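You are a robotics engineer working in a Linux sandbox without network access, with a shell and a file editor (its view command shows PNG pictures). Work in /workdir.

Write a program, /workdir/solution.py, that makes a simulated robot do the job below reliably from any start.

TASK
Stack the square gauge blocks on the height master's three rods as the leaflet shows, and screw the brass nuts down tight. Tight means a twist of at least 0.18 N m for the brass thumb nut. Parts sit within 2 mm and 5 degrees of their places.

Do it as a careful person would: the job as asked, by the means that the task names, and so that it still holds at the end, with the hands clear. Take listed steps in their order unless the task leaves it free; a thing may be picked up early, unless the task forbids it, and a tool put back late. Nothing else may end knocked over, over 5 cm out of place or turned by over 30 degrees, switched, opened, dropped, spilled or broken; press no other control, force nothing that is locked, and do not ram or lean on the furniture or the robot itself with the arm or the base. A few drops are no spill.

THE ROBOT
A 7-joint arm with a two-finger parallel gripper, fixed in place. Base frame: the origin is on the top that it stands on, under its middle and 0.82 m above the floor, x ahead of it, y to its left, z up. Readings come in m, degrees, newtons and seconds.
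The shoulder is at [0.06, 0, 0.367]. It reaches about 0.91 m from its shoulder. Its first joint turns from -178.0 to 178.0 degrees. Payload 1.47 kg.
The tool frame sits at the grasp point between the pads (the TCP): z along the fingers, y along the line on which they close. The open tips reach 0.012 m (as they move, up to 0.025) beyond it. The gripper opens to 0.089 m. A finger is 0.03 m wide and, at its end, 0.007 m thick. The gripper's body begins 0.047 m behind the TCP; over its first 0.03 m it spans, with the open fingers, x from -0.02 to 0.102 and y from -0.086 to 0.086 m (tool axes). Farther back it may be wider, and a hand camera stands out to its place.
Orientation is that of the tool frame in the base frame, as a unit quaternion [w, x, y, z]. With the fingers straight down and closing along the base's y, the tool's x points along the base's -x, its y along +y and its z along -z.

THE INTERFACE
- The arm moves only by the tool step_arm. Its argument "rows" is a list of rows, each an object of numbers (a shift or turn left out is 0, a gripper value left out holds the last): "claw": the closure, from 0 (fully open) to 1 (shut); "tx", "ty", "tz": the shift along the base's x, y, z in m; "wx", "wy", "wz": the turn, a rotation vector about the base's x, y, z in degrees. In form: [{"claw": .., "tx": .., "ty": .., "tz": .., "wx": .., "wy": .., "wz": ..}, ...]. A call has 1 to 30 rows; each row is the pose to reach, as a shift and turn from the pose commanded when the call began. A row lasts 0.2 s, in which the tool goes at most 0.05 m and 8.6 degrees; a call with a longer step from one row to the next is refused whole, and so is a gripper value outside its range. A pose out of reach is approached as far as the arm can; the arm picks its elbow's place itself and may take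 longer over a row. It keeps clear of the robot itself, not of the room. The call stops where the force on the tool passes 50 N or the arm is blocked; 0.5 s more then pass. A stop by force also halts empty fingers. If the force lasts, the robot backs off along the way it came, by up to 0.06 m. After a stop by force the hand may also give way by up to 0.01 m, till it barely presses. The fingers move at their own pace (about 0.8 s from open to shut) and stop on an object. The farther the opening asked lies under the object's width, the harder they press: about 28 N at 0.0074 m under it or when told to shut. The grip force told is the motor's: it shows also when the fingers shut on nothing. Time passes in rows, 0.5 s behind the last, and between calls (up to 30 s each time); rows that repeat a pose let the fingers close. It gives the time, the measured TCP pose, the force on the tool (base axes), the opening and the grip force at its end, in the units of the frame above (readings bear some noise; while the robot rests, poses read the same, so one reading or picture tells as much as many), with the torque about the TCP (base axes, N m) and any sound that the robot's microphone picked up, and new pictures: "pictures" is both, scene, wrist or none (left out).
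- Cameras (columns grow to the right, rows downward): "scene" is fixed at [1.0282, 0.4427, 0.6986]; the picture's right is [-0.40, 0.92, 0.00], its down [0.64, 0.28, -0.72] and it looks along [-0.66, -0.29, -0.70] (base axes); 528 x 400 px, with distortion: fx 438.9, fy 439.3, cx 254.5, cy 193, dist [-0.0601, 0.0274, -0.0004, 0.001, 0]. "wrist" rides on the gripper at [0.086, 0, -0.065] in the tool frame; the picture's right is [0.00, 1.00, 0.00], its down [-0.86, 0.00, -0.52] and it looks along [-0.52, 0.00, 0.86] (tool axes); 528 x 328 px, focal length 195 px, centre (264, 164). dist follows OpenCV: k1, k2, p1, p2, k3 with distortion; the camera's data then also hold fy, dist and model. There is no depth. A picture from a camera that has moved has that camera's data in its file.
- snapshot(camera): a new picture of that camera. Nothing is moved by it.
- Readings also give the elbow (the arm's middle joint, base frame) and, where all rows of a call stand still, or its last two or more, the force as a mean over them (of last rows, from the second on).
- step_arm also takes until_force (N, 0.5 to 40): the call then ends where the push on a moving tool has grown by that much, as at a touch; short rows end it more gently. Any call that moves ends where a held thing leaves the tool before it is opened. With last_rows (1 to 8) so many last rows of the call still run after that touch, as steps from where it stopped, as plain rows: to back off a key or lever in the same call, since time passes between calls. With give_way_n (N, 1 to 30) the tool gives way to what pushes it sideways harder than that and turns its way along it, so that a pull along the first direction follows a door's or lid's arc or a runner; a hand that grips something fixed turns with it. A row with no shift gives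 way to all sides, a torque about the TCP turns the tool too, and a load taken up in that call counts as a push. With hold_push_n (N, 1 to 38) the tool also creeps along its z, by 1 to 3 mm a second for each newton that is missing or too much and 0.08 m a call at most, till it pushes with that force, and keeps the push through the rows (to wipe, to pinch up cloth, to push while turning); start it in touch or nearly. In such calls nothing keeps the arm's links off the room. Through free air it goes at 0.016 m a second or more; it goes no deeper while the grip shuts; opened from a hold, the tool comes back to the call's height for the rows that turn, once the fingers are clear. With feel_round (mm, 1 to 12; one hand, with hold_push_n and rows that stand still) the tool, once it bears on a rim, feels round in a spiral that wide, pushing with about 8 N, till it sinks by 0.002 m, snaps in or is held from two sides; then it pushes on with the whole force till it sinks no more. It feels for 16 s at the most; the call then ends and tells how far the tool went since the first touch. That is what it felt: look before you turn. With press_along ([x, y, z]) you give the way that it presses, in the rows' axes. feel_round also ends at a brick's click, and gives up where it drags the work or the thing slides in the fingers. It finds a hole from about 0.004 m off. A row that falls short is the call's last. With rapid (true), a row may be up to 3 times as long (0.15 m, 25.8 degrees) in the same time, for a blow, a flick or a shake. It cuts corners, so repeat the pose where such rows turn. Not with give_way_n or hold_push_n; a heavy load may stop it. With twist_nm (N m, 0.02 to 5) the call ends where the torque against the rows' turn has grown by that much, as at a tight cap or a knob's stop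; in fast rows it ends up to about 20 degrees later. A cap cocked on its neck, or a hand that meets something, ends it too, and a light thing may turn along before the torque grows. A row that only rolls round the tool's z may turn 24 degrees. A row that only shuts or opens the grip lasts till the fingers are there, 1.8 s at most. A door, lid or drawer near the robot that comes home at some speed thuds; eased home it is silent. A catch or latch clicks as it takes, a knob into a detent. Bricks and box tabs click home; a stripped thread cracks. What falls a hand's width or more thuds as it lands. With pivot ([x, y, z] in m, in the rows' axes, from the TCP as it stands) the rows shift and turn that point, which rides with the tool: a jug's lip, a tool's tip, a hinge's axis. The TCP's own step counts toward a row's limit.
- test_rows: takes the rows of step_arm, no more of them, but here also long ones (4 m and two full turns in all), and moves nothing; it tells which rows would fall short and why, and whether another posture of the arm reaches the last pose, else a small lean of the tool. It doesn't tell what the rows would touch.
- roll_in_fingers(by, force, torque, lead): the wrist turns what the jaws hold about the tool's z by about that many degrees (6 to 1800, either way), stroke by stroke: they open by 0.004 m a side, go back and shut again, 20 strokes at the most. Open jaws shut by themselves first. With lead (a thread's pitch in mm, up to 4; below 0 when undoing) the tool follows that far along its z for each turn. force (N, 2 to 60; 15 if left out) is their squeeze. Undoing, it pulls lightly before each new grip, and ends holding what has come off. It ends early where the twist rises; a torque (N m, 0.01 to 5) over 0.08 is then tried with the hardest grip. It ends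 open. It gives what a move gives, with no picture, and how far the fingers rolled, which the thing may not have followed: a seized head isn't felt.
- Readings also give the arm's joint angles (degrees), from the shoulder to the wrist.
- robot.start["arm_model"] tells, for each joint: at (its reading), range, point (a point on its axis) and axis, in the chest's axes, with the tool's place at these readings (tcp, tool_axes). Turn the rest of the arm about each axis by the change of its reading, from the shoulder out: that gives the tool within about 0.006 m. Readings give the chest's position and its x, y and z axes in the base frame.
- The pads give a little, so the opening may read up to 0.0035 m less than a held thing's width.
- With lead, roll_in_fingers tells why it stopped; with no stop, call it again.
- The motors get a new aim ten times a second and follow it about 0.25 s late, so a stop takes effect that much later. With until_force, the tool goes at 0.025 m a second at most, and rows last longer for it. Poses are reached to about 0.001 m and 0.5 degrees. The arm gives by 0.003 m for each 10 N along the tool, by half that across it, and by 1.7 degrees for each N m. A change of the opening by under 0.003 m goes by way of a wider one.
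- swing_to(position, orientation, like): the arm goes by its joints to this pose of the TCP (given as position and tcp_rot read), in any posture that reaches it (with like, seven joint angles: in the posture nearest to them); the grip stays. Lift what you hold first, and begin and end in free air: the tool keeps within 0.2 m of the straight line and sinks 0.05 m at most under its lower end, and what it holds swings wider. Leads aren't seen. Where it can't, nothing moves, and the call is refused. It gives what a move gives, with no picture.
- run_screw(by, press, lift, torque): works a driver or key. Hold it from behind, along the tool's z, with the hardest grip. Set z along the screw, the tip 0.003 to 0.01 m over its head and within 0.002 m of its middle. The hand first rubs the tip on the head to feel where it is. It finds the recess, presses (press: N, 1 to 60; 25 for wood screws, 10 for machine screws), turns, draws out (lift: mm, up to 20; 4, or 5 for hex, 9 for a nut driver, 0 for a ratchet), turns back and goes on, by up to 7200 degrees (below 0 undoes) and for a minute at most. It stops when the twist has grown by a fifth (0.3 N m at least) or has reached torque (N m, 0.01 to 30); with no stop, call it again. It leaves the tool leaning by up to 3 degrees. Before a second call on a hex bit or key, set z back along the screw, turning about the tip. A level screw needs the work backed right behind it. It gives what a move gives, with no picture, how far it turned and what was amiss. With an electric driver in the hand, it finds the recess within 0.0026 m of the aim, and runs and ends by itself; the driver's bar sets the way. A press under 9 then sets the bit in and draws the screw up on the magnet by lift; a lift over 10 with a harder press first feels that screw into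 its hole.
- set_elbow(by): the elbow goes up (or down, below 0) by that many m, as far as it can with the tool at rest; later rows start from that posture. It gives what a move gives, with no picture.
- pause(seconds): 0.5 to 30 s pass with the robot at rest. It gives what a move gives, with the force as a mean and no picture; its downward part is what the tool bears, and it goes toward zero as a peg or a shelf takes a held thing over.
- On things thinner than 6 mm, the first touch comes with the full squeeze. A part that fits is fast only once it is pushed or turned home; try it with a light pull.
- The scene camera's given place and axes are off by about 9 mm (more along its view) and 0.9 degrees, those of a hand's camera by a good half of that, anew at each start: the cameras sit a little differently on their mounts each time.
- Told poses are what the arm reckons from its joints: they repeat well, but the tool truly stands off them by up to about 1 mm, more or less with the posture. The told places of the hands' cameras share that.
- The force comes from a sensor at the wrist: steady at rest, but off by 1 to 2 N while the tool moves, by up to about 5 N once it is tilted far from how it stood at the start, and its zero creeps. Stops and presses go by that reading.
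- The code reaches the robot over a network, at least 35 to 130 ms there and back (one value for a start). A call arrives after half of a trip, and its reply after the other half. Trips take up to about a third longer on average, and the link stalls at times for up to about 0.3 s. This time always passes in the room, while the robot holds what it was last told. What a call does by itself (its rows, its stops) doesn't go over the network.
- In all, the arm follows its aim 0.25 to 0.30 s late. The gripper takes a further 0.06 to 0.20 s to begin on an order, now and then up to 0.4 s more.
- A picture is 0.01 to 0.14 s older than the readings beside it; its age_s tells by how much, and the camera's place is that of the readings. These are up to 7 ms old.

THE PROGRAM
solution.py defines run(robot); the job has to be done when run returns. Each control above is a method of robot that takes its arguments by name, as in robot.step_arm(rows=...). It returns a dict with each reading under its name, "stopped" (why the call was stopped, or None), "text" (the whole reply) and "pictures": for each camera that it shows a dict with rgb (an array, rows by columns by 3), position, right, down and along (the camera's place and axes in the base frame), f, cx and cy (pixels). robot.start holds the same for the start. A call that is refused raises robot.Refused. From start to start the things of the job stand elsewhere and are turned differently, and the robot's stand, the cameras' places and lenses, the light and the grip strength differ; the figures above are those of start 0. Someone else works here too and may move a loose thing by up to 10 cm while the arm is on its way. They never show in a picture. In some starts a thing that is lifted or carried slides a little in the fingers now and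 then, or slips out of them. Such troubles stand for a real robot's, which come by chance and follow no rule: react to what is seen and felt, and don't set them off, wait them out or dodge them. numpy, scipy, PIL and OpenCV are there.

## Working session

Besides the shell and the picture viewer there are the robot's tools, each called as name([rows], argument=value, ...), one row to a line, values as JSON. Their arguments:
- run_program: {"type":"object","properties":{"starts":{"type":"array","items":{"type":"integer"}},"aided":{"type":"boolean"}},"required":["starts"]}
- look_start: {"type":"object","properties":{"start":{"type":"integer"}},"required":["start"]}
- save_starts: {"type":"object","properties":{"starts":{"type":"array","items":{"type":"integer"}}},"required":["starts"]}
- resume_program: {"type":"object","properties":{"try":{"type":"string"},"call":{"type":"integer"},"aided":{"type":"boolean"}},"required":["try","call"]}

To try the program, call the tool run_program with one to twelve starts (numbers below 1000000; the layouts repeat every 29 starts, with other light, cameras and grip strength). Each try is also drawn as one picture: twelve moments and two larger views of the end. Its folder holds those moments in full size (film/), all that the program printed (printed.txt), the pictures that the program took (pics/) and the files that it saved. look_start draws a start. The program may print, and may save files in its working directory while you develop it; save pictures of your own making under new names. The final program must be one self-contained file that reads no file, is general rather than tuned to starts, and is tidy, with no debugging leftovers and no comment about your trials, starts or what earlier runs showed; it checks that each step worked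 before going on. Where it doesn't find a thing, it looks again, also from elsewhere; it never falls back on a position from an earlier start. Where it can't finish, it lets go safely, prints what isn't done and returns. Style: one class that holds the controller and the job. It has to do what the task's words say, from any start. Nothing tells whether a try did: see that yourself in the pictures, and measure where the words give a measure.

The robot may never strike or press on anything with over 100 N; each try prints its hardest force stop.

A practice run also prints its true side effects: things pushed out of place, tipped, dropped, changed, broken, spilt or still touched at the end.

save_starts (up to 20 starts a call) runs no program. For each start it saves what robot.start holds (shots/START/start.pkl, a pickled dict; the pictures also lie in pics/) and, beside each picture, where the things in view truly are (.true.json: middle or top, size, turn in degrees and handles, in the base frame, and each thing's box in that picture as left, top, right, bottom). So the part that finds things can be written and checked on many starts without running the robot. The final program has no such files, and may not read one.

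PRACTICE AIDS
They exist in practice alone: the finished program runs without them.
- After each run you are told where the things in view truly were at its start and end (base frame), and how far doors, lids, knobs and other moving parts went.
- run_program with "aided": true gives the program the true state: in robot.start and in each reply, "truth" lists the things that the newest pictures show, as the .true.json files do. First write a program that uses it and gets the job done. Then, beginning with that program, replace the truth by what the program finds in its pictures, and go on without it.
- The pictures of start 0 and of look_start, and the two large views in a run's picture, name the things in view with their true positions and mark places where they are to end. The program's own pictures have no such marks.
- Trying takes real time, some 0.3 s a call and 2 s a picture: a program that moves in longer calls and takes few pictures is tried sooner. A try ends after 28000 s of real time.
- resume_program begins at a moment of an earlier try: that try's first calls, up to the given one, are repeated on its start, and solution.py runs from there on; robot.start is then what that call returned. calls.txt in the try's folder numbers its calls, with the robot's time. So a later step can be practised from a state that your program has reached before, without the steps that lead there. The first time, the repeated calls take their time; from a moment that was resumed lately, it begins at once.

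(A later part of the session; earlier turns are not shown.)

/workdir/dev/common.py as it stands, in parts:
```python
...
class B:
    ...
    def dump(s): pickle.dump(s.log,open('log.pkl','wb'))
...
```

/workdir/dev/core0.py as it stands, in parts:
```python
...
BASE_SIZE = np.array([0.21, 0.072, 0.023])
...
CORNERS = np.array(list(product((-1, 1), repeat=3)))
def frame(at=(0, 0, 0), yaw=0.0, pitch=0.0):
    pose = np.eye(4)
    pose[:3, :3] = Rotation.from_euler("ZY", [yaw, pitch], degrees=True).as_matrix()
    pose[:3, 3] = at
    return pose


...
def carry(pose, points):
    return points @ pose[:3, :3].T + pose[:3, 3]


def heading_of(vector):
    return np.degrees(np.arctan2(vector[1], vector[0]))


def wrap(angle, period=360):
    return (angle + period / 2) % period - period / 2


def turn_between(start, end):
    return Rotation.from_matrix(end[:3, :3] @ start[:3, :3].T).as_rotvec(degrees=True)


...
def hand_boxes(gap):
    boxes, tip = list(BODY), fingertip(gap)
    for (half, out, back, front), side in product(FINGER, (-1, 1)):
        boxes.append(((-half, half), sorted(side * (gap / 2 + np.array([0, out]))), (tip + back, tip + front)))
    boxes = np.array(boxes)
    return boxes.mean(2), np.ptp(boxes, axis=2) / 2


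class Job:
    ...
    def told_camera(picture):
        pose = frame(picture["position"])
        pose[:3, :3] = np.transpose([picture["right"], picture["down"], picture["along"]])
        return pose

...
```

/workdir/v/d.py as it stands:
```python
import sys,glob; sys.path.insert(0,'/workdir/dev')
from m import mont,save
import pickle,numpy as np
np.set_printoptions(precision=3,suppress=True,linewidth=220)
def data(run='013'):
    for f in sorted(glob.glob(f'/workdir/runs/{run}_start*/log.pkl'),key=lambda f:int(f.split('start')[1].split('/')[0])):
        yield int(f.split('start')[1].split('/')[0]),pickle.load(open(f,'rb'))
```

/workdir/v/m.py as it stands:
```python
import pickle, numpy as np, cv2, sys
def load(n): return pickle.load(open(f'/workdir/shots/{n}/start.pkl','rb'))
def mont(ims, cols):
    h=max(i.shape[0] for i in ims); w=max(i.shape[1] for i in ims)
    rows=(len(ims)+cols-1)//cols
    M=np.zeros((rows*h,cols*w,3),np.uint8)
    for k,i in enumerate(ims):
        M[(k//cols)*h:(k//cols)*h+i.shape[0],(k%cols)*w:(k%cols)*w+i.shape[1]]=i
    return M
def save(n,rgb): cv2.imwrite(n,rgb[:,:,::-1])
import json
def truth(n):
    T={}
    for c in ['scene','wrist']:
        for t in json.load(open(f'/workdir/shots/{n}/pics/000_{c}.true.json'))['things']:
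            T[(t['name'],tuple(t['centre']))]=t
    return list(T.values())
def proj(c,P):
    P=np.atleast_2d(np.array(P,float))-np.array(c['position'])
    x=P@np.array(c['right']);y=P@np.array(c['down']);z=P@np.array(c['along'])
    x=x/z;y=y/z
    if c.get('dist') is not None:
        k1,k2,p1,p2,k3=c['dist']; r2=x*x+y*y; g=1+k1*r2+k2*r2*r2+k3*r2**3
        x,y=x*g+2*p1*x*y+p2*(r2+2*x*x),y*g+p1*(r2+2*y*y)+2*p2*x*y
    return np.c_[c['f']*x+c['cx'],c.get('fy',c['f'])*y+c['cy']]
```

View /workdir/v/a.png

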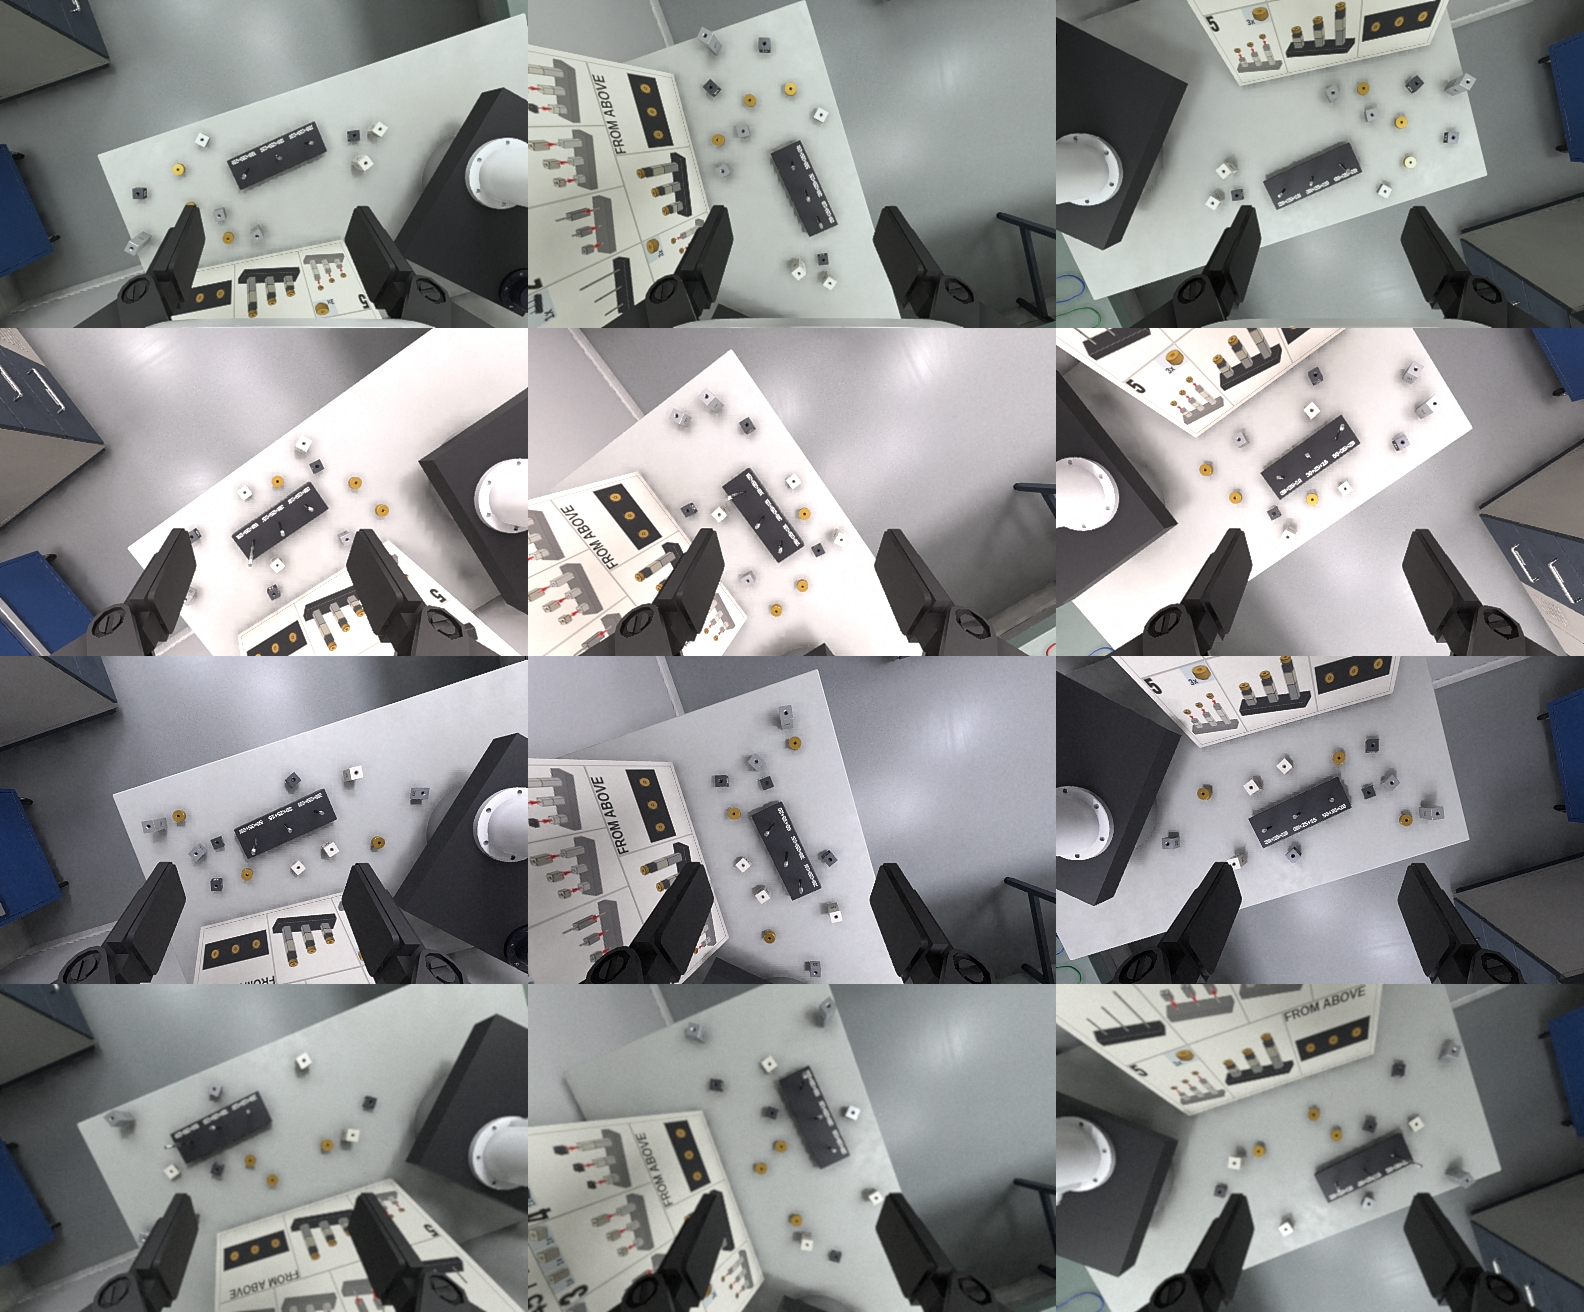

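```bash
cd /workdir/dev; cat > see0.py <<'EOF'
from core0 import *
from scipy.optimize import least_squares
import warnings; warnings.simplefilter('ignore')
PRINTED_NUTS = [(-0.116, 0.13), (-0.064, 0.095), (-0.025, 0.102), (0.015, 0.116), (0.082, 0.069), (0.127, 0.069), (0.171, 0.069)]

def plan_grid(middle, reach, step):
    side = np.arange(-reach, reach + step / 2, step)
    return np.dstack(np.meshgrid(side + middle[0], side + middle[1], 0.0)).astype(float)

class See(Job):
    lens = np.eye(4); halo = 0.0
    def make_view(self, picture, tool, gap):
        rgb = picture["rgb"].astype(np.float32)
        view = Record(told=self.told_camera(picture), focal=picture["f"], centre=np.array([picture["cx"], picture["cy"]]) - 0.5)
        hidden = np.zeros(rgb.shape[:2], np.uint8)
        for middle, half in zip(*hand_boxes(gap)):
            corners = middle + CORNERS * (half + 0.003)
            if corners[:, 2].max() > -0.05:
                corners[:, 2] = np.maximum(corners[:, 2], -0.06)
                cv2.fillConvexPoly(hidden, cv2.convexHull(self.pixels(view, carry(tool, corners)).astype(np.int32)), 1)
        view.rgb = np.where(hidden[..., None], np.nan, rgb)
        view.grey = cv2.GaussianBlur(view.rgb.mean(2), (5, 5), 0.6)
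        return view

    def pixels(self, view, points):
        local = carry(inv(view.told @ self.lens), points)
        return local[..., :2] / np.maximum(local[..., 2:], 1e-3) * view.focal + view.centre

    def sample(self, view, image, points):
        return read(image, self.pixels(view, points))

    def find_base(self, views, middle):
        step = 0.004
        grid = plan_grid(middle, 0.45, step) + (0, 0, BASE_SIZE[2])
        plan = np.nanmedian([np.log(self.sample(v, v.grey, grid) / np.nanpercentile(v.grey, 80) + 0.05) for v in views], axis=0)
        plan = np.nan_to_num(plan, nan=-0.8).astype(np.float32)
        patch = plan_grid((0, 0), 0.132, step)
        half = BASE_SIZE[:2] / 2
        best = []
        for yaw in range(0, 180, 4):
            local = carry(frame(yaw=-yaw), patch)[..., :2]
            within = np.abs(local) < half - 0.004
            zones = [within.all(2)] + [(np.abs(side * local[..., a] - half[a] - 0.014) < 0.007) & within[..., 1 - a]
                                       for a, side in product((0, 1), (-1, 1))]
            inside, *around = [cv2.filter2D(plan, -1, (zone / zone.sum()).astype(np.float32)) for zone in zones]
            score = (np.min(around, axis=0) + np.mean(around, axis=0)) / 2 - inside
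            best.append((score.max(), yaw, *grid.reshape(-1, 3)[score.argmax(), :2]))
        score, yaw, x, y = max(best)
        self.dbg = score, max(b[0] for b in best if np.hypot(b[2]-x,b[3]-y)>.06 or b[1]==-1) if any(np.hypot(b[2]-x,b[3]-y)>.06 for b in best) else 0
        return frame((x, y, 0), yaw)

    def base_edges(self, view, reach):
        eye = carry(inv(self.base), (view.told @ self.lens)[:3, 3])
        spots, outward = [np.zeros((0, 3))], [np.zeros((0, 3))]
        for axis, side in product((0, 1), (-1, 1)):
            if eye[axis] * side < BASE_SIZE[axis] / 2:
                out, run = side * np.eye(3)[axis], np.eye(3)[1 - axis]
                line = out + np.linspace(-0.88, 0.88, (14, 30)[axis])[:, None] * run
                spots.append((line / 2 + (0, 0, 1)) * BASE_SIZE)
                outward.append(np.tile(out, (len(line), 1)))
        spots, outward = np.vstack(spots), np.vstack(outward)
        at, along, beyond = (self.pixels(view, carry(self.base, spots + 0.001 * d)) for d in (0, np.cross(outward, (0, 0, 1)), outward))
        normal = (along - at)[:, ::-1] * (1, -1)
        normal *= np.sign((normal * (beyond - at)).sum(1, keepdims=True)) / norm(normal, axis=1, keepdims=True)
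        steps = np.arange(-reach - 0.5, reach + 0.6, 0.25)
        profile = read(view.grey, at[:, None] + steps[:, None] * normal[:, None])
        rise = profile[:, 4:] - profile[:, :-4]
        weight = np.maximum(rise - 0.6 * rise.max(1, keepdims=True), 0)
        weight *= np.abs(steps[2:-2] - steps[2:-2][np.nan_to_num(rise).argmax(1), None]) < 2
        found = (rise.max(1) > 10) & (weight[:, 0] == 0) & (weight[:, -1] == 0)
        offset = (weight[found] * steps[2:-2]).sum(1) / weight[found].sum(1)
        return spots[found], at[found] + offset[:, None] * normal[found], normal[found]

    def fit_base(self, views, calibrate, reaches=(12, 6, 3, 2.5)):
        base0, lens0, halo0 = self.base, self.lens, self.halo
        scale = np.array([0.01, 0.01, 3] + [0.005, 0.005, 0.008, 0.7, 0.7, 0.7, 0.3, 0.0005] * calibrate)
        guess = np.zeros(len(scale))
        def adopt(values):
            values = values * scale
            self.base = base0 @ frame((*values[:2], values[10] if calibrate else 0), values[2])
            if calibrate:
                self.lens = frame(values[3:6]); self.lens[:3, :3] = Rotation.from_rotvec(values[6:9], degrees=True).as_matrix()
                self.lens = lens0 @ self.lens
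                self.halo = halo0 + values[9]
        for reach in reaches:
            edges = [self.base_edges(view, reach) for view in views]
            def misfit(values):
                adopt(values)
                return np.concatenate([((self.pixels(view, carry(self.base, spots)) - seen) * normal).sum(1) + self.halo
                                       for view, (spots, seen, normal) in zip(views, edges)] + [0.1 * values])
            guess = least_squares(misfit, guess, loss="cauchy", f_scale=reach / 10).x
            r = misfit(guess)
        return r

    def text_side(self, views):
        strip = np.dstack(np.meshgrid(np.arange(-0.09, 0.09, 0.001), np.arange(0.014, 0.032, 0.001), BASE_SIZE[2]))
        strip = np.array(np.meshgrid(np.arange(-0.09, 0.09, 0.001), np.arange(0.014, 0.032, 0.001), BASE_SIZE[2])).T.reshape(-1, 3)
        return [np.nanmedian([np.nanstd(self.sample(v, v.grey, carry(self.base, strip * (1, side, 1)))) for v in views]) for side in (-1, 1)]

    def find_leaflet(self, views):
        step = 0.005
        grid = plan_grid(self.base[:2, 3], 0.65, step)
        tints = [cv2.GaussianBlur(np.clip(np.minimum(v.rgb[..., 0], 1.3 * v.rgb[..., 1]) - v.rgb[..., 2] - 20, 0, 50), (0, 0), 1.5) for v in views]
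        layers = [np.nan_to_num(np.nanmedian([self.sample(v, t, grid + (0, 0, up * 0.866)) for v, t in zip(views, tints)], axis=0)) for _, up in PRINTED_NUTS]
        best = []
        for yaw in range(0, 360, 2):
            score = 0
            for layer, (along, up) in zip(layers, PRINTED_NUTS):
                dx, dy, _ = carry(frame(yaw=yaw), np.array([along, up * 0.5, 0])) / step
                score = score + np.sqrt(cv2.warpAffine(layer, np.array([[1, 0, -dx], [0, 1, -dy]]), layer.shape))
            best.append((score.max(), yaw, *grid.reshape(-1, 3)[score.argmax(), :2]))
        score, yaw, x, y = max(best)
        self.dbg = score, max(b[0] for b in best if abs(wrap(b[1]-yaw))>15)
        return frame((x, y, 0), yaw)

def read(image, pixels):
    flat = np.clip(pixels, -1e4, 1e4).astype(np.float32).reshape(-1, pixels.shape[-2], 2)
    if not flat.size: return np.zeros(pixels.shape[:-1] + image.shape[2:])
    values = cv2.remap(image, flat, None, cv2.INTER_LINEAR, borderValue=(np.nan,) * 4)
    return values.reshape(pixels.shape[:-1] + image.shape[2:])
EOF
sed -i 's/return np.dstack(np.meshgrid(side + middle\[0\], side + middle\[1\], 0.0)).astype(float)/return np.dstack(np.meshgrid(side + middle[0], side + middle[1], [0.0]))/' see0.py
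cd ../v; cat > t1.py <<'EOF'
from d import *
from see0 import *
out={}
for n,D in data():
    t0=time.time(); j=See(Record(start=D['start'])); V=[j.make_view(l['pic'],l['tool'],l['gap']) for l in D['log']]
    b=[t for t in D['truth'] if t['name']=='master base'][0]; lf=[t for t in D['truth'] if 'leaflet' in t['name']][0]
    j.base=j.find_base(V[:3],D['log'][1]['tool'][:2,3]); e=lambda:(((j.base[:2,3]-b['centre'][:2])*1000).round(1),round(wrap(heading_of(j.base[:3,0])-b['yaw']),1))
    s=f'{n} coarse {np.round(j.dbg,2)} {e()}'
    j.fit_base(V[:6],True); s+=f' high {e()}'; ts=j.text_side(V[:6])
    if ts[1]>ts[0]: j.base=j.base@frame(yaw=180)
    L=j.find_leaflet(V[:6]); Ft=frame((*lf['centre'][:2],0),lf['yaw'])@frame((0,-.098,0)); E=inv(Ft)@L
    s+=f' text {np.round(ts)} leaf {np.round(j.dbg)} {(E[:2,3]*1000).round()} {heading_of(E[:3,0]):.0f}'
    l0=j.lens
    r=j.fit_base(V[:12],True,(5,2.5,2.5)); l1=j.lens
    print(s,'\n    ring',e(),'z',round(j.base[2,3]*1000,2),'lens',j.lens[:3,3]*1000,Rotation.from_matrix(j.lens[:3,:3]).as_rotvec(degrees=True),'halo',round(j.halo,2),'res',np.median(np.abs(r)).round(3),len(r),'dl',((l0-l1)[:3,3]*1000).round(1),round(time.time()-t0,1))
    out[n]=j.base,j.lens,j.halo,L
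    r=j.fit_base(V,True,(3,2.5)); print('    all ',e(),'dl',((j.lens-l1)[:3,3]*1000).round(1),turn_between(l1,j.lens),np.median(np.abs(r)).round(3))
pickle.dump(out,open('cal13.pkl','wb'))
EOF
python t1.py
```

```text
0 coarse [0.86 0.62] (array([-2.4,  2.2]), np.float64(1.0)) high (array([-7.3,  9.1]), np.float64(0.7)) text [16. 16.] leaf [40. 19.] [1. 4.] -1 
    ring (array([-6.6, 11.2]), np.float64(-179.4)) z 26.38 lens [-23.258 -13.421  -8.536] [-1.521  2.262  0.518] halo -1.47 res 0.226 79 dl [  0.7  11.3 -14.9] 1.3
    all  (array([-5.5, 12.8]), np.float64(-179.0)) dl [3.1 1.5 8.9] [ 0.592 -0.545 -0.594] 0.148
1 coarse [0.74 0.62] (array([-4.2, 10.4]), np.float64(-2.0)) high (array([-1.4,  0.5]), np.float64(0.2)) text [46.  6.] leaf [44. 24.] [-0.  1.] -0 
    ring (array([-1. ,  0.5]), np.float64(0.3)) z -2.03 lens [ 1.822 -2.843  0.264] [-0.202  0.251  0.234] halo -0.1 res 0.114 688 dl [ 0.7  0.6 -0.6] 1.1
    all  (array([-1. ,  0.5]), np.float64(0.2)) dl [-0.1  0.7 -0.6] [0.086 0.009 0.048] 0.12
2 coarse [0.87 0.49] (array([-4.8,  4.9]), np.float64(0.0)) high (array([ 1.6, -9.7]), np.float64(2.4)) text [37.  7.] leaf [16. 15.] [ 23. 126.] 171 
    ring (array([ 2.4, -9. ]), np.float64(4.4)) z -49.97 lens [-12.567 -22.627 -28.906] [-0.901  1.117 -4.421] halo 1.1 res 0.199 285 dl [ 17.2  21.  -44.2] 1.3
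    all  (array([ 2.5, -9.3]), np.float64(4.4)) dl [-0.7  0.4 -3.3] [0.068 0.092 0.127] 0.24
3 coarse [0.76 0.59] (array([-7. ,  7.2]), np.float64(0.0)) high (array([ 0.6, -0.6]), np.float64(-0.9)) text [38.  6.] leaf [31. 16.] [-6.  5.] -3 
    ring (array([-4.2, -0.8]), np.float64(1.7)) z -6.14 lens [12.88  -3.557 18.884] [-1.473 -0.495 -2.37 ] halo -0.48 res 0.23 196 dl [  2.6  18.3 -17.8] 1.4
    all  (array([-4.9,  1.8]), np.float64(1.7)) dl [ 5.  -4.1  1.5] [-0.224 -0.84  -0.047] 0.308
4 coarse [0.8  0.54] (array([-9.,  6.]), np.float64(1.0)) high (array([-9. ,  8.3]), np.float64(-0.4)) text [15. 18.] leaf [42. 20.] [3. 4.] 1 
    ring (array([-9.9, 10.2]), np.float64(179.8)) z -0.13 lens [ 2.069 -3.799 -0.733] [-0.074  0.096 -0.082] halo -0.33 res 0.153 446 dl [ 1.8  3.6 -9.1] 1.5
    all  (array([-10.2,  10.3]), np.float64(179.7)) dl [ 0.2 -0.3 -0.2] [-0.018 -0.026  0.063] 0.183
5 coarse [0.84 0.74] (array([-0.6, 10.5]), np.float64(0.0)) high (array([-1.7,  5.9]), np.float64(0.8)) text [32. 15.] leaf [11. 10.] [ 116. -231.] -42 
    ring (array([-1.9,  5.2]), np.float64(0.3)) z 113.45 lens [  7.676  39.792 -93.923] [ 2.639 -1.481 -0.943] halo -0.79 res 0.285 392 dl [-5.6  8.1 -0.9] 1.4
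    all  (array([-1.9,  5.2]), np.float64(0.6)) dl [-0.4 -1.2  0.3] [-0.155  0.074 -0.113] 0.35
7 coarse [0.87 0.55] (array([1.8, 4. ]), np.float64(-179.0)) high (array([ 0.5, -0.1]), np.float64(179.7)) text [ 6. 48.] leaf [40. 18.] [-3. -1.] -2 
    ring (array([ 0.7, -0.2]), np.float64(-0.3)) z -1.35 lens [ 2.285 -1.794 -9.45 ] [-0.044 -0.681  0.009] halo -0.09 res 0.093 780 dl [ 0.3  0.2 -0.3] 1.3
    all  (array([ 0.7, -0.2]), np.float64(-0.3)) dl [ 0.1  0.7 -0.5] [ 0.073 -0.019 -0.007] 0.105
11 coarse [0.82 0.46] (array([7.5, 8.2]), np.float64(177.0)) high (array([ 9.3, 11.1]), np.float64(179.9)) text [ 9. 16.] leaf [42. 21.] [1. 1.] 1 
    ring (array([ 9.4, 11.2]), np.float64(0.0)) z -1.74 lens [-5.801 -1.522  0.014] [0.124 0.399 0.058] halo -0.51 res 0.169 509 dl [ 1.4  0.8 -2. ] 1.3
    all  (array([ 9.4, 11.1]), np.float64(0.0)) dl [-0.1  1.1 -1.2] [ 0.109  0.022 -0.039] 0.199
13 coarse [0.79 0.37] (array([0.8, 5.9]), np.float64(-176.0)) high (array([-1.4,  0.7]), np.float64(-179.7)) text [ 2. 46.] leaf [45. 20.] [3. 3.] 1 
    ring (array([-0.9,  0.7]), np.float64(0.3)) z 0.56 lens [-4.463  3.913 -6.135] [-0.003 -0.683  0.213] halo -0.09 res 0.122 721 dl [ 0.9 -0.6  1.4] 1.3
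    all  (array([-0.9,  0.7]), np.float64(0.3)) dl [ 0.2  0.9 -0.5] [ 0.101 -0.031  0.   ] 0.123
14 coarse [0.83 0.52] (array([-10.9,   8.5]), np.float64(2.0)) high (array([-10. ,   7.6]), np.float64(0.1)) text [20. 12.] leaf [43. 22.] [-3.  0.] -0 
    ring (array([-9.7,  7.9]), np.float64(0.2)) z -0.31 lens [ 4.444 -1.478  8.705] [ 0.218  0.542 -0.169] halo -0.47 res 0.219 528 dl [ 2.7  1.8 -7.1] 1.3
    all  (array([-9.7,  7.9]), np.float64(-0.1)) dl [-0.3  1.5 -1.6] [0.201 0.068 0.263] 0.228
20 coarse [0.75 0.6 ] (array([ 4.3, 10.3]), np.float64(-176.0)) high (array([0. , 0.1]), np.float64(179.9)) text [ 9. 47.] leaf [46. 23.] [-0. -1.] -0 
    ring (array([-0.1,  0.2]), np.float64(-0.2)) z -1.58 lens [ 2.609  2.488 -4.992] [ 0.195 -0.008 -0.257] halo -0.1 res 0.116 697 dl [0.5 0.3 0.9] 1.2
    all  (array([-0.2,  0.2]), np.float64(-0.2)) dl [ 0.   0.2 -0.3] [ 0.012 -0.003  0.048] 0.124
27 coarse [0.9  0.59] (array([-1.6, -6.6]), np.float64(0.0)) high (array([-4.3, -1.9]), np.float64(0.6)) text [30. 15.] leaf [16. 15.] [-38. -55.] -77 
    ring (array([-4.2, -2. ]), np.float64(0.5)) z 86.73 lens [  4.568  11.986 -75.652] [ 0.159 -0.914 -0.395] halo -1.1 res 0.163 320 dl [-0.   0.3  2. ] 1.3
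    all  (array([-4.1, -1.9]), np.float64(0.8)) dl [-0.8  7.6 -6.1] [ 0.884  0.195 -0.277] 0.207
```

```bash
cd /workdir/dev; python - <<'EOF'
s=open('see0.py').read()
s=s.replace("""        plan = np.nan_to_num(plan, nan=-0.8).astype(np.float32)
""","""        plan = cv2.morphologyEx(np.nan_to_num(plan, nan=-0.8).astype(np.float32), cv2.MORPH_OPEN, np.ones((5, 5)))
""")
s=s.replace("""        rise = profile[:, 4:] - profile[:, :-4]
""","""        profile = np.minimum.accumulate(profile[:, ::-1], axis=1)[:, ::-1]
        rise = profile[:, 4:] - profile[:, :-4]
""")
s=s.replace("0.7, 0.3, 0.0005] * calibrate","0.7, 0.3, 0.00001] * calibrate").replace("spots.append((line / 2 + (0, 0, 1)) * BASE_SIZE)","spots.append((line / 2 + (0, 0, 1)) * BASE_SIZE - (0,0,.001))")
s=s.replace("reaches=(12, 6, 3, 2.5)","reaches=(9, 6, 3, 2.5)").replace("[0.1 * values]","[0.3 * values]")
open('see0.py','w').write(s)
EOF
cd ../v; python t1.py | sed 's/np.float64//g; s/array//g'
```

```text
0 coarse [0.89 0.65] (([-2.4,  2.2]), (1.0)) high (([1.1, 1. ]), (0.2)) text [45.  4.] leaf [45. 20.] [ 1. -1.] -1 
    ring (([1.2, 0.8]), (0.2)) z -0.0 lens [-8.225 -0.2   -9.973] [ 0.539  0.397 -0.392] halo -0.09 res 0.118 799 dl [-2.9 -0.1 -0.2] 1.3
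    all  (([1.3, 0.7]), (0.2)) dl [-0.1 -0.1  0.3] [-0.017  0.022  0.022] 0.113
1 coarse [0.75 0.65] (([-4.2,  6.4]), (-2.0)) high (([-1.4,  0.6]), (0.2)) text [46.  6.] leaf [44. 24.] [-0.  1.] -0 
    ring (([-1. ,  0.5]), (0.3)) z -0.0 lens [ 1.708 -2.077 -0.858] [-0.128  0.273  0.238] halo -0.1 res 0.114 687 dl [ 0.8 -0.2  0.4] 1.3
    all  (([-1. ,  0.5]), (0.3)) dl [0.  0.2 0. ] [ 0.034 -0.002  0.043] 0.121
2 coarse [0.91 0.55] (([-4.8,  0.9]), (0.0)) high (([-0.8,  0.2]), (-0.0)) text [55.  8.] leaf [46. 23.] [3. 0.] 1 
    ring (([-0.8, -0.1]), (-0.0)) z 0.0 lens [-3.399  3.805 -1.395] [ 0.385 -0.362 -0.257] halo -0.01 res 0.114 766 dl [0.1 0.4 0.2] 1.3
    all  (([-0.8, -0.2]), (-0.0)) dl [-0.4 -0.4  0.3] [-0.057  0.073  0.077] 0.131
3 coarse [0.76 0.64] (([-7. ,  3.2]), (0.0)) high (([-0.3,  1.2]), (0.4)) text [51.  5.] leaf [45. 21.] [ 1. -1.] 1 
    ring (([-0. ,  0.9]), (0.4)) z -0.0 lens [ 3.152  2.804 10.943] [-0.13   0.011 -0.891] halo -0.09 res 0.119 715 dl [-1.9 -0.3 -0.2] 1.2
    all  (([0. , 0.9]), (0.4)) dl [ 0.1 -0.3  0. ] [-0.05  -0.012 -0.023] 0.123
4 coarse [0.81 0.64] (([-5.,  6.]), (1.0)) high (([-0.5,  0.1]), (-0.4)) text [48.  4.] leaf [46. 20.] [ 3. -1.] 1 
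    ring (([-0.6,  0.2]), (-0.4)) z -0.0 lens [ 1.704 -3.791 -0.954] [-0.022  0.149  0.032] halo -0.01 res 0.136 706 dl [-0.5  0.5 -0.5] 1.2
    all  (([-0.7,  0.2]), (-0.3)) dl [ 0.4 -0.7  0.4] [-0.088 -0.067 -0.042] 0.156
5 coarse [0.89 0.79] (([-0.6,  6.5]), (0.0)) high (([-0.9,  0.9]), (0.3)) text [48.  7.] leaf [43. 19.] [ 2. -0.] -0 
    ring (([-0.6,  0.7]), (0.4)) z 0.0 lens [0.62  0.606 4.179] [-0.277 -0.265 -0.354] halo -0.03 res 0.126 752 dl [-2.   1.2  0. ] 1.2
    all  (([-0.6,  0.7]), (0.4)) dl [-0.1 -0.   0.4] [-0.001  0.014 -0.01 ] 0.126
7 coarse [0.91 0.58] (([1.8, 4. ]), (-179.0)) high (([ 0.6, -0.1]), (179.7)) text [ 6. 48.] leaf [40. 18.] [-3. -1.] -2 
    ring (([ 0.7, -0.2]), (-0.3)) z -0.0 lens [ 2.273 -1.519 -9.796] [-0.017 -0.679  0.006] halo -0.09 res 0.095 781 dl [ 0.1 -0.1  0. ] 1.1
    all  (([ 0.7, -0.2]), (-0.3)) dl [ 0.1 -0.1  0.5] [-0.001 -0.028  0.002] 0.105
11 coarse [0.82 0.53] (([7.5, 8.2]), (177.0)) high (([12.3,  4.7]), (-179.9)) text [ 7. 15.] leaf [37. 20.] [-3.  8.] -1 
    ring (([13.7,  3.3]), (0.5)) z 0.0 lens [ -6.209   4.516 -21.486] [ 0.908  0.392 -0.472] halo -0.04 res 0.265 366 dl [ 1.3 -1.5  3.1] 1.2
    all  (([13.9,  3.3]), (0.7)) dl [-0.4 -0.2 -0.6] [-0.024  0.062 -0.201] 0.249
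13 coarse [0.83 0.34] (([0.8, 5.9]), (-176.0)) high (([-1.4,  0.9]), (-179.7)) text [ 2. 46.] leaf [45. 20.] [3. 3.] 1 
    ring (([-0.9,  0.7]), (0.4)) z 0.0 lens [-4.274  2.708 -4.709] [-0.117 -0.713  0.21 ] halo -0.08 res 0.129 722 dl [-1.   0.4  0.1] 1.1
    all  (([-1. ,  0.7]), (0.3)) dl [ 0.5 -0.   0.6] [ 0.009 -0.088 -0.014] 0.151
14 coarse [0.83 0.51] (([-6.9,  8.5]), (2.0)) high (([ 1. , -2.5]), (-4.1)) text [35. 11.] leaf [35. 20.] [ 4. 14.] -4 
    ring (([-3. ,  0.6]), (0.7)) z 0.0 lens [  0.614  -2.241 -18.288] [-0.786  1.039 -0.653] halo 0.54 res 0.128 174 dl [5.1 0.7 2. ] 1.3
    all  (([-2.6,  3.4]), (1.4)) dl [-2.5 10.6 -0.6] [ 1.38   0.252 -0.676] 0.186
20 coarse [0.79 0.63] (([ 4.3, 10.3]), (-180.0)) high (([0. , 0.1]), (179.9)) text [ 9. 47.] leaf [46. 23.] [-0. -1.] -0 
    ring (([-0.1,  0.2]), (-0.2)) z -0.0 lens [ 2.545  2.977 -5.523] [ 0.242  0.003 -0.255] halo -0.1 res 0.112 696 dl [ 0.   0.  -0.1] 1.1
    all  (([-0.1,  0.2]), (-0.2)) dl [ 0.1 -0.3  0.2] [-0.035 -0.019  0.043] 0.128
27 coarse [0.97 0.57] (([-1.6, -6.6]), (0.0)) high (([-0.7, -0.4]), (0.2)) text [45.  6.] leaf [43. 20.] [ 1. -1.] 1 
    ring (([-0.4, -0.4]), (0.2)) z 0.0 lens [-0.958 -1.812  2.741] [ 0.021 -0.394 -0.045] halo -0.1 res 0.125 746 dl [-0.   1.3 -0.1] 1.1
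    all  (([-0.4, -0.3]), (0.3)) dl [-0.1  0.2  0.5] [ 0.036  0.016 -0.066] 0.133
```

```bash
cd /workdir/dev; python - <<'EOF'
s=open('see0.py').read()
s=s.replace("reaches=(9, 6, 3, 2.5)","reaches=(14, 10, 6, 3, 2.5)").replace('loss="cauchy", f_scale=reach / 10','loss="soft_l1" if reach > 5 else "cauchy", f_scale=reach / 10')
open('see0.py','w').write(s)
EOF
cd ../v; python t1.py | sed 's/np.float64//g; s/array//g' | grep -A2 -E '^(11|14|4) '; cat > t2.py <<'EOF'
from d import *
from see0 import *
C=pickle.load(open('cal13.pkl','rb')); rows=[]
for n,D in data():
    if n not in (2,11,14): continue
    j=See(Record(start=D['start'])); j.base,j.lens,j.halo,L=C[n]; V=[j.make_view(l['pic'],l['tool'],l['gap']) for l in D['log']]
    parts=[t for t in D['truth'] if 'block' in t['name'] or 'nut' in t['name']]
    parts.sort(key=lambda t:(t['name'],t['centre'][2]))
    for k in (0,1,2,3):
      for t in parts:
        P=np.array(t['centre']); P[2]=t['size'][2]; G=plan_grid(P,.0245,.0004)+(0,0,P[2])
        ok=[v for v in V if np.isfinite(j.sample(v,v.grey,G)).all()]
        ok.sort(key=lambda v:norm(v.told[:3,3]-P)); v=ok[k] if k<3 else ok[-1]
        rows.append(np.nan_to_num(j.sample(v,v.rgb,G))[::-1].astype(np.uint8))
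save('a.png',mont(rows,12))
EOF
python t2.py
```

```text
4 coarse [0.81 0.64] (([-5.,  6.]), (1.0)) high (([-0.4,  0.1]), (-0.4)) text [47.  4.] leaf [46. 20.] [ 3. -1.] 1 
    ring (([-0.6,  0.2]), (-0.4)) z -0.0 lens [ 1.693 -3.768 -0.963] [-0.018  0.152  0.029] halo -0.01 res 0.137 707 dl [ 0.7  0.6 -0.3] 1.3
    all  (([-0.7,  0.2]), (-0.3)) dl [ 0.4 -0.7  0.4] [-0.093 -0.072 -0.039] 0.156
--
11 coarse [0.82 0.53] (([7.5, 8.2]), (177.0)) high (([ 5.6, -3.3]), (-177.2)) text [ 6. 40.] leaf [34. 17.] [-6.  8.] 1 
    ring (([ 5.5, -3.3]), (3.0)) z 0.0 lens [ -8.538 -30.542 -21.534] [-3.506  0.68  -2.978] halo 1.22 res 0.117 129 dl [-2.  -1.3  0.8] 1.3
    all  (([ 5.9, -3.9]), (3.2)) dl [-0.2  1.1 -0.5] [ 0.178  0.048 -0.269] 0.106
--
14 coarse [0.83 0.51] (([-6.9,  8.5]), (2.0)) high (([ 0.1, -0.4]), (-0.2)) text [52.  9.] leaf [44. 21.] [ 2. -1.] -0 
    ring (([ 0.2, -0.4]), (-0.1)) z -0.0 lens [ 4.089 -1.061  7.753] [0.314 0.59  0.155] halo -0.01 res 0.109 665 dl [0.4 0.9 0.1] 1.3
    all  (([ 0.2, -0.4]), (-0.2)) dl [ 0.3 -0.3  0.5] [-0.038 -0.062  0.049] 0.115
```

View /workdir/v/a.png

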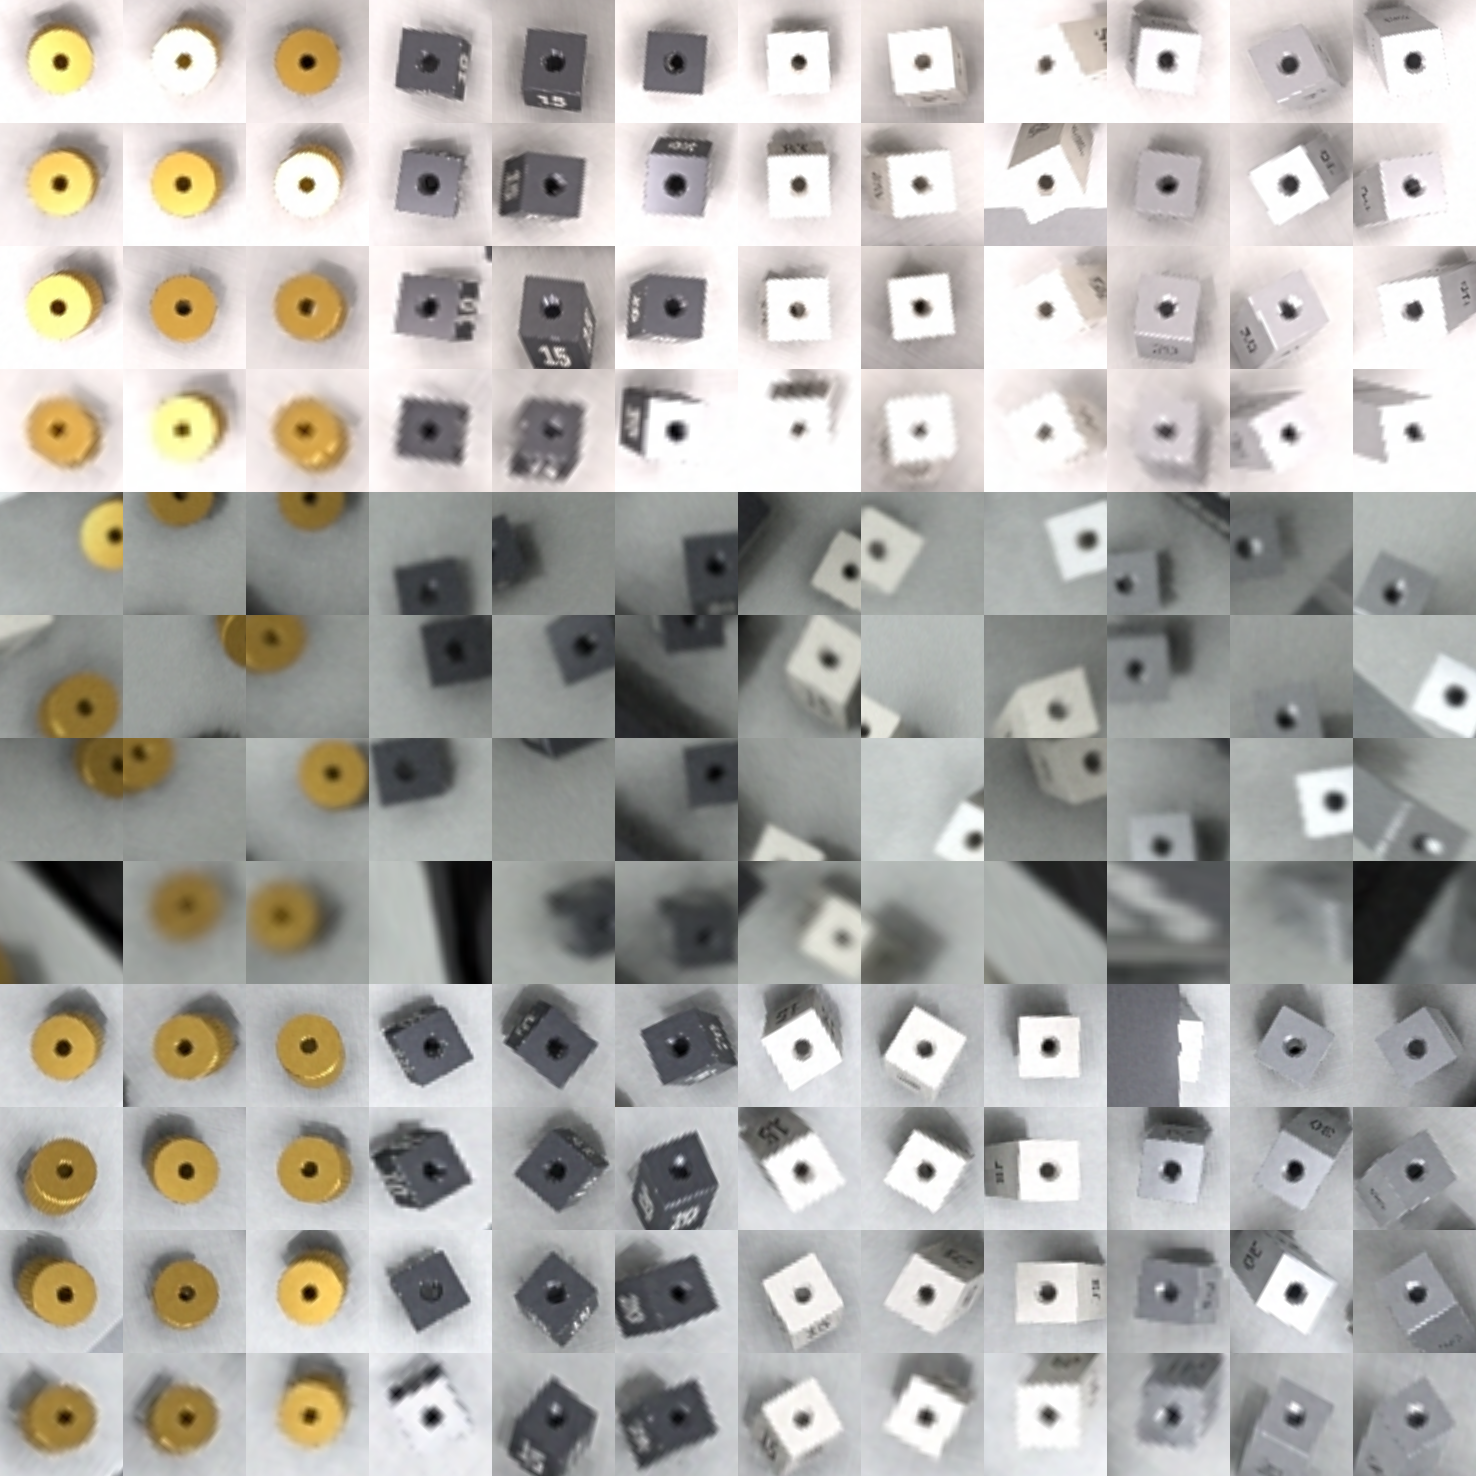

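```bash
cd /workdir/v; cat > t3.py <<'EOF'
from d import *
from see0 import *
for n,D in data():
    if n!=11: continue
    j=See(Record(start=D['start'])); V=[j.make_view(l['pic'],l['tool'],l['gap']) for l in D['log']]
    j.base=j.find_base(V[:3],D['log'][1]['tool'][:2,3]); ims=[]
    for v,l in zip(V[:8],D['log']):
        sp,seen,nn=j.base_edges(v,14); c=j.pixels(v,j.base[:3,3]).astype(int)
        im=cv2.resize(l['pic']['rgb'],None,fx=3,fy=3,interpolation=cv2.INTER_CUBIC)
        for p in j.pixels(v,carry(j.base,sp)): cv2.circle(im,tuple((p*3+1).astype(int).tolist()),1,(0,255,0),-1)
        for p in seen: cv2.circle(im,tuple((p*3+1).astype(int).tolist()),1,(255,0,0),-1)
        im=cv2.copyMakeBorder(im,300,300,300,300,0); ims.append(im[c[1]*3+100:c[1]*3+500,c[0]*3+100:c[0]*3+500])
    save('a.png',mont(ims,4))
EOF
python t3.py
```

```text
(no output)
```

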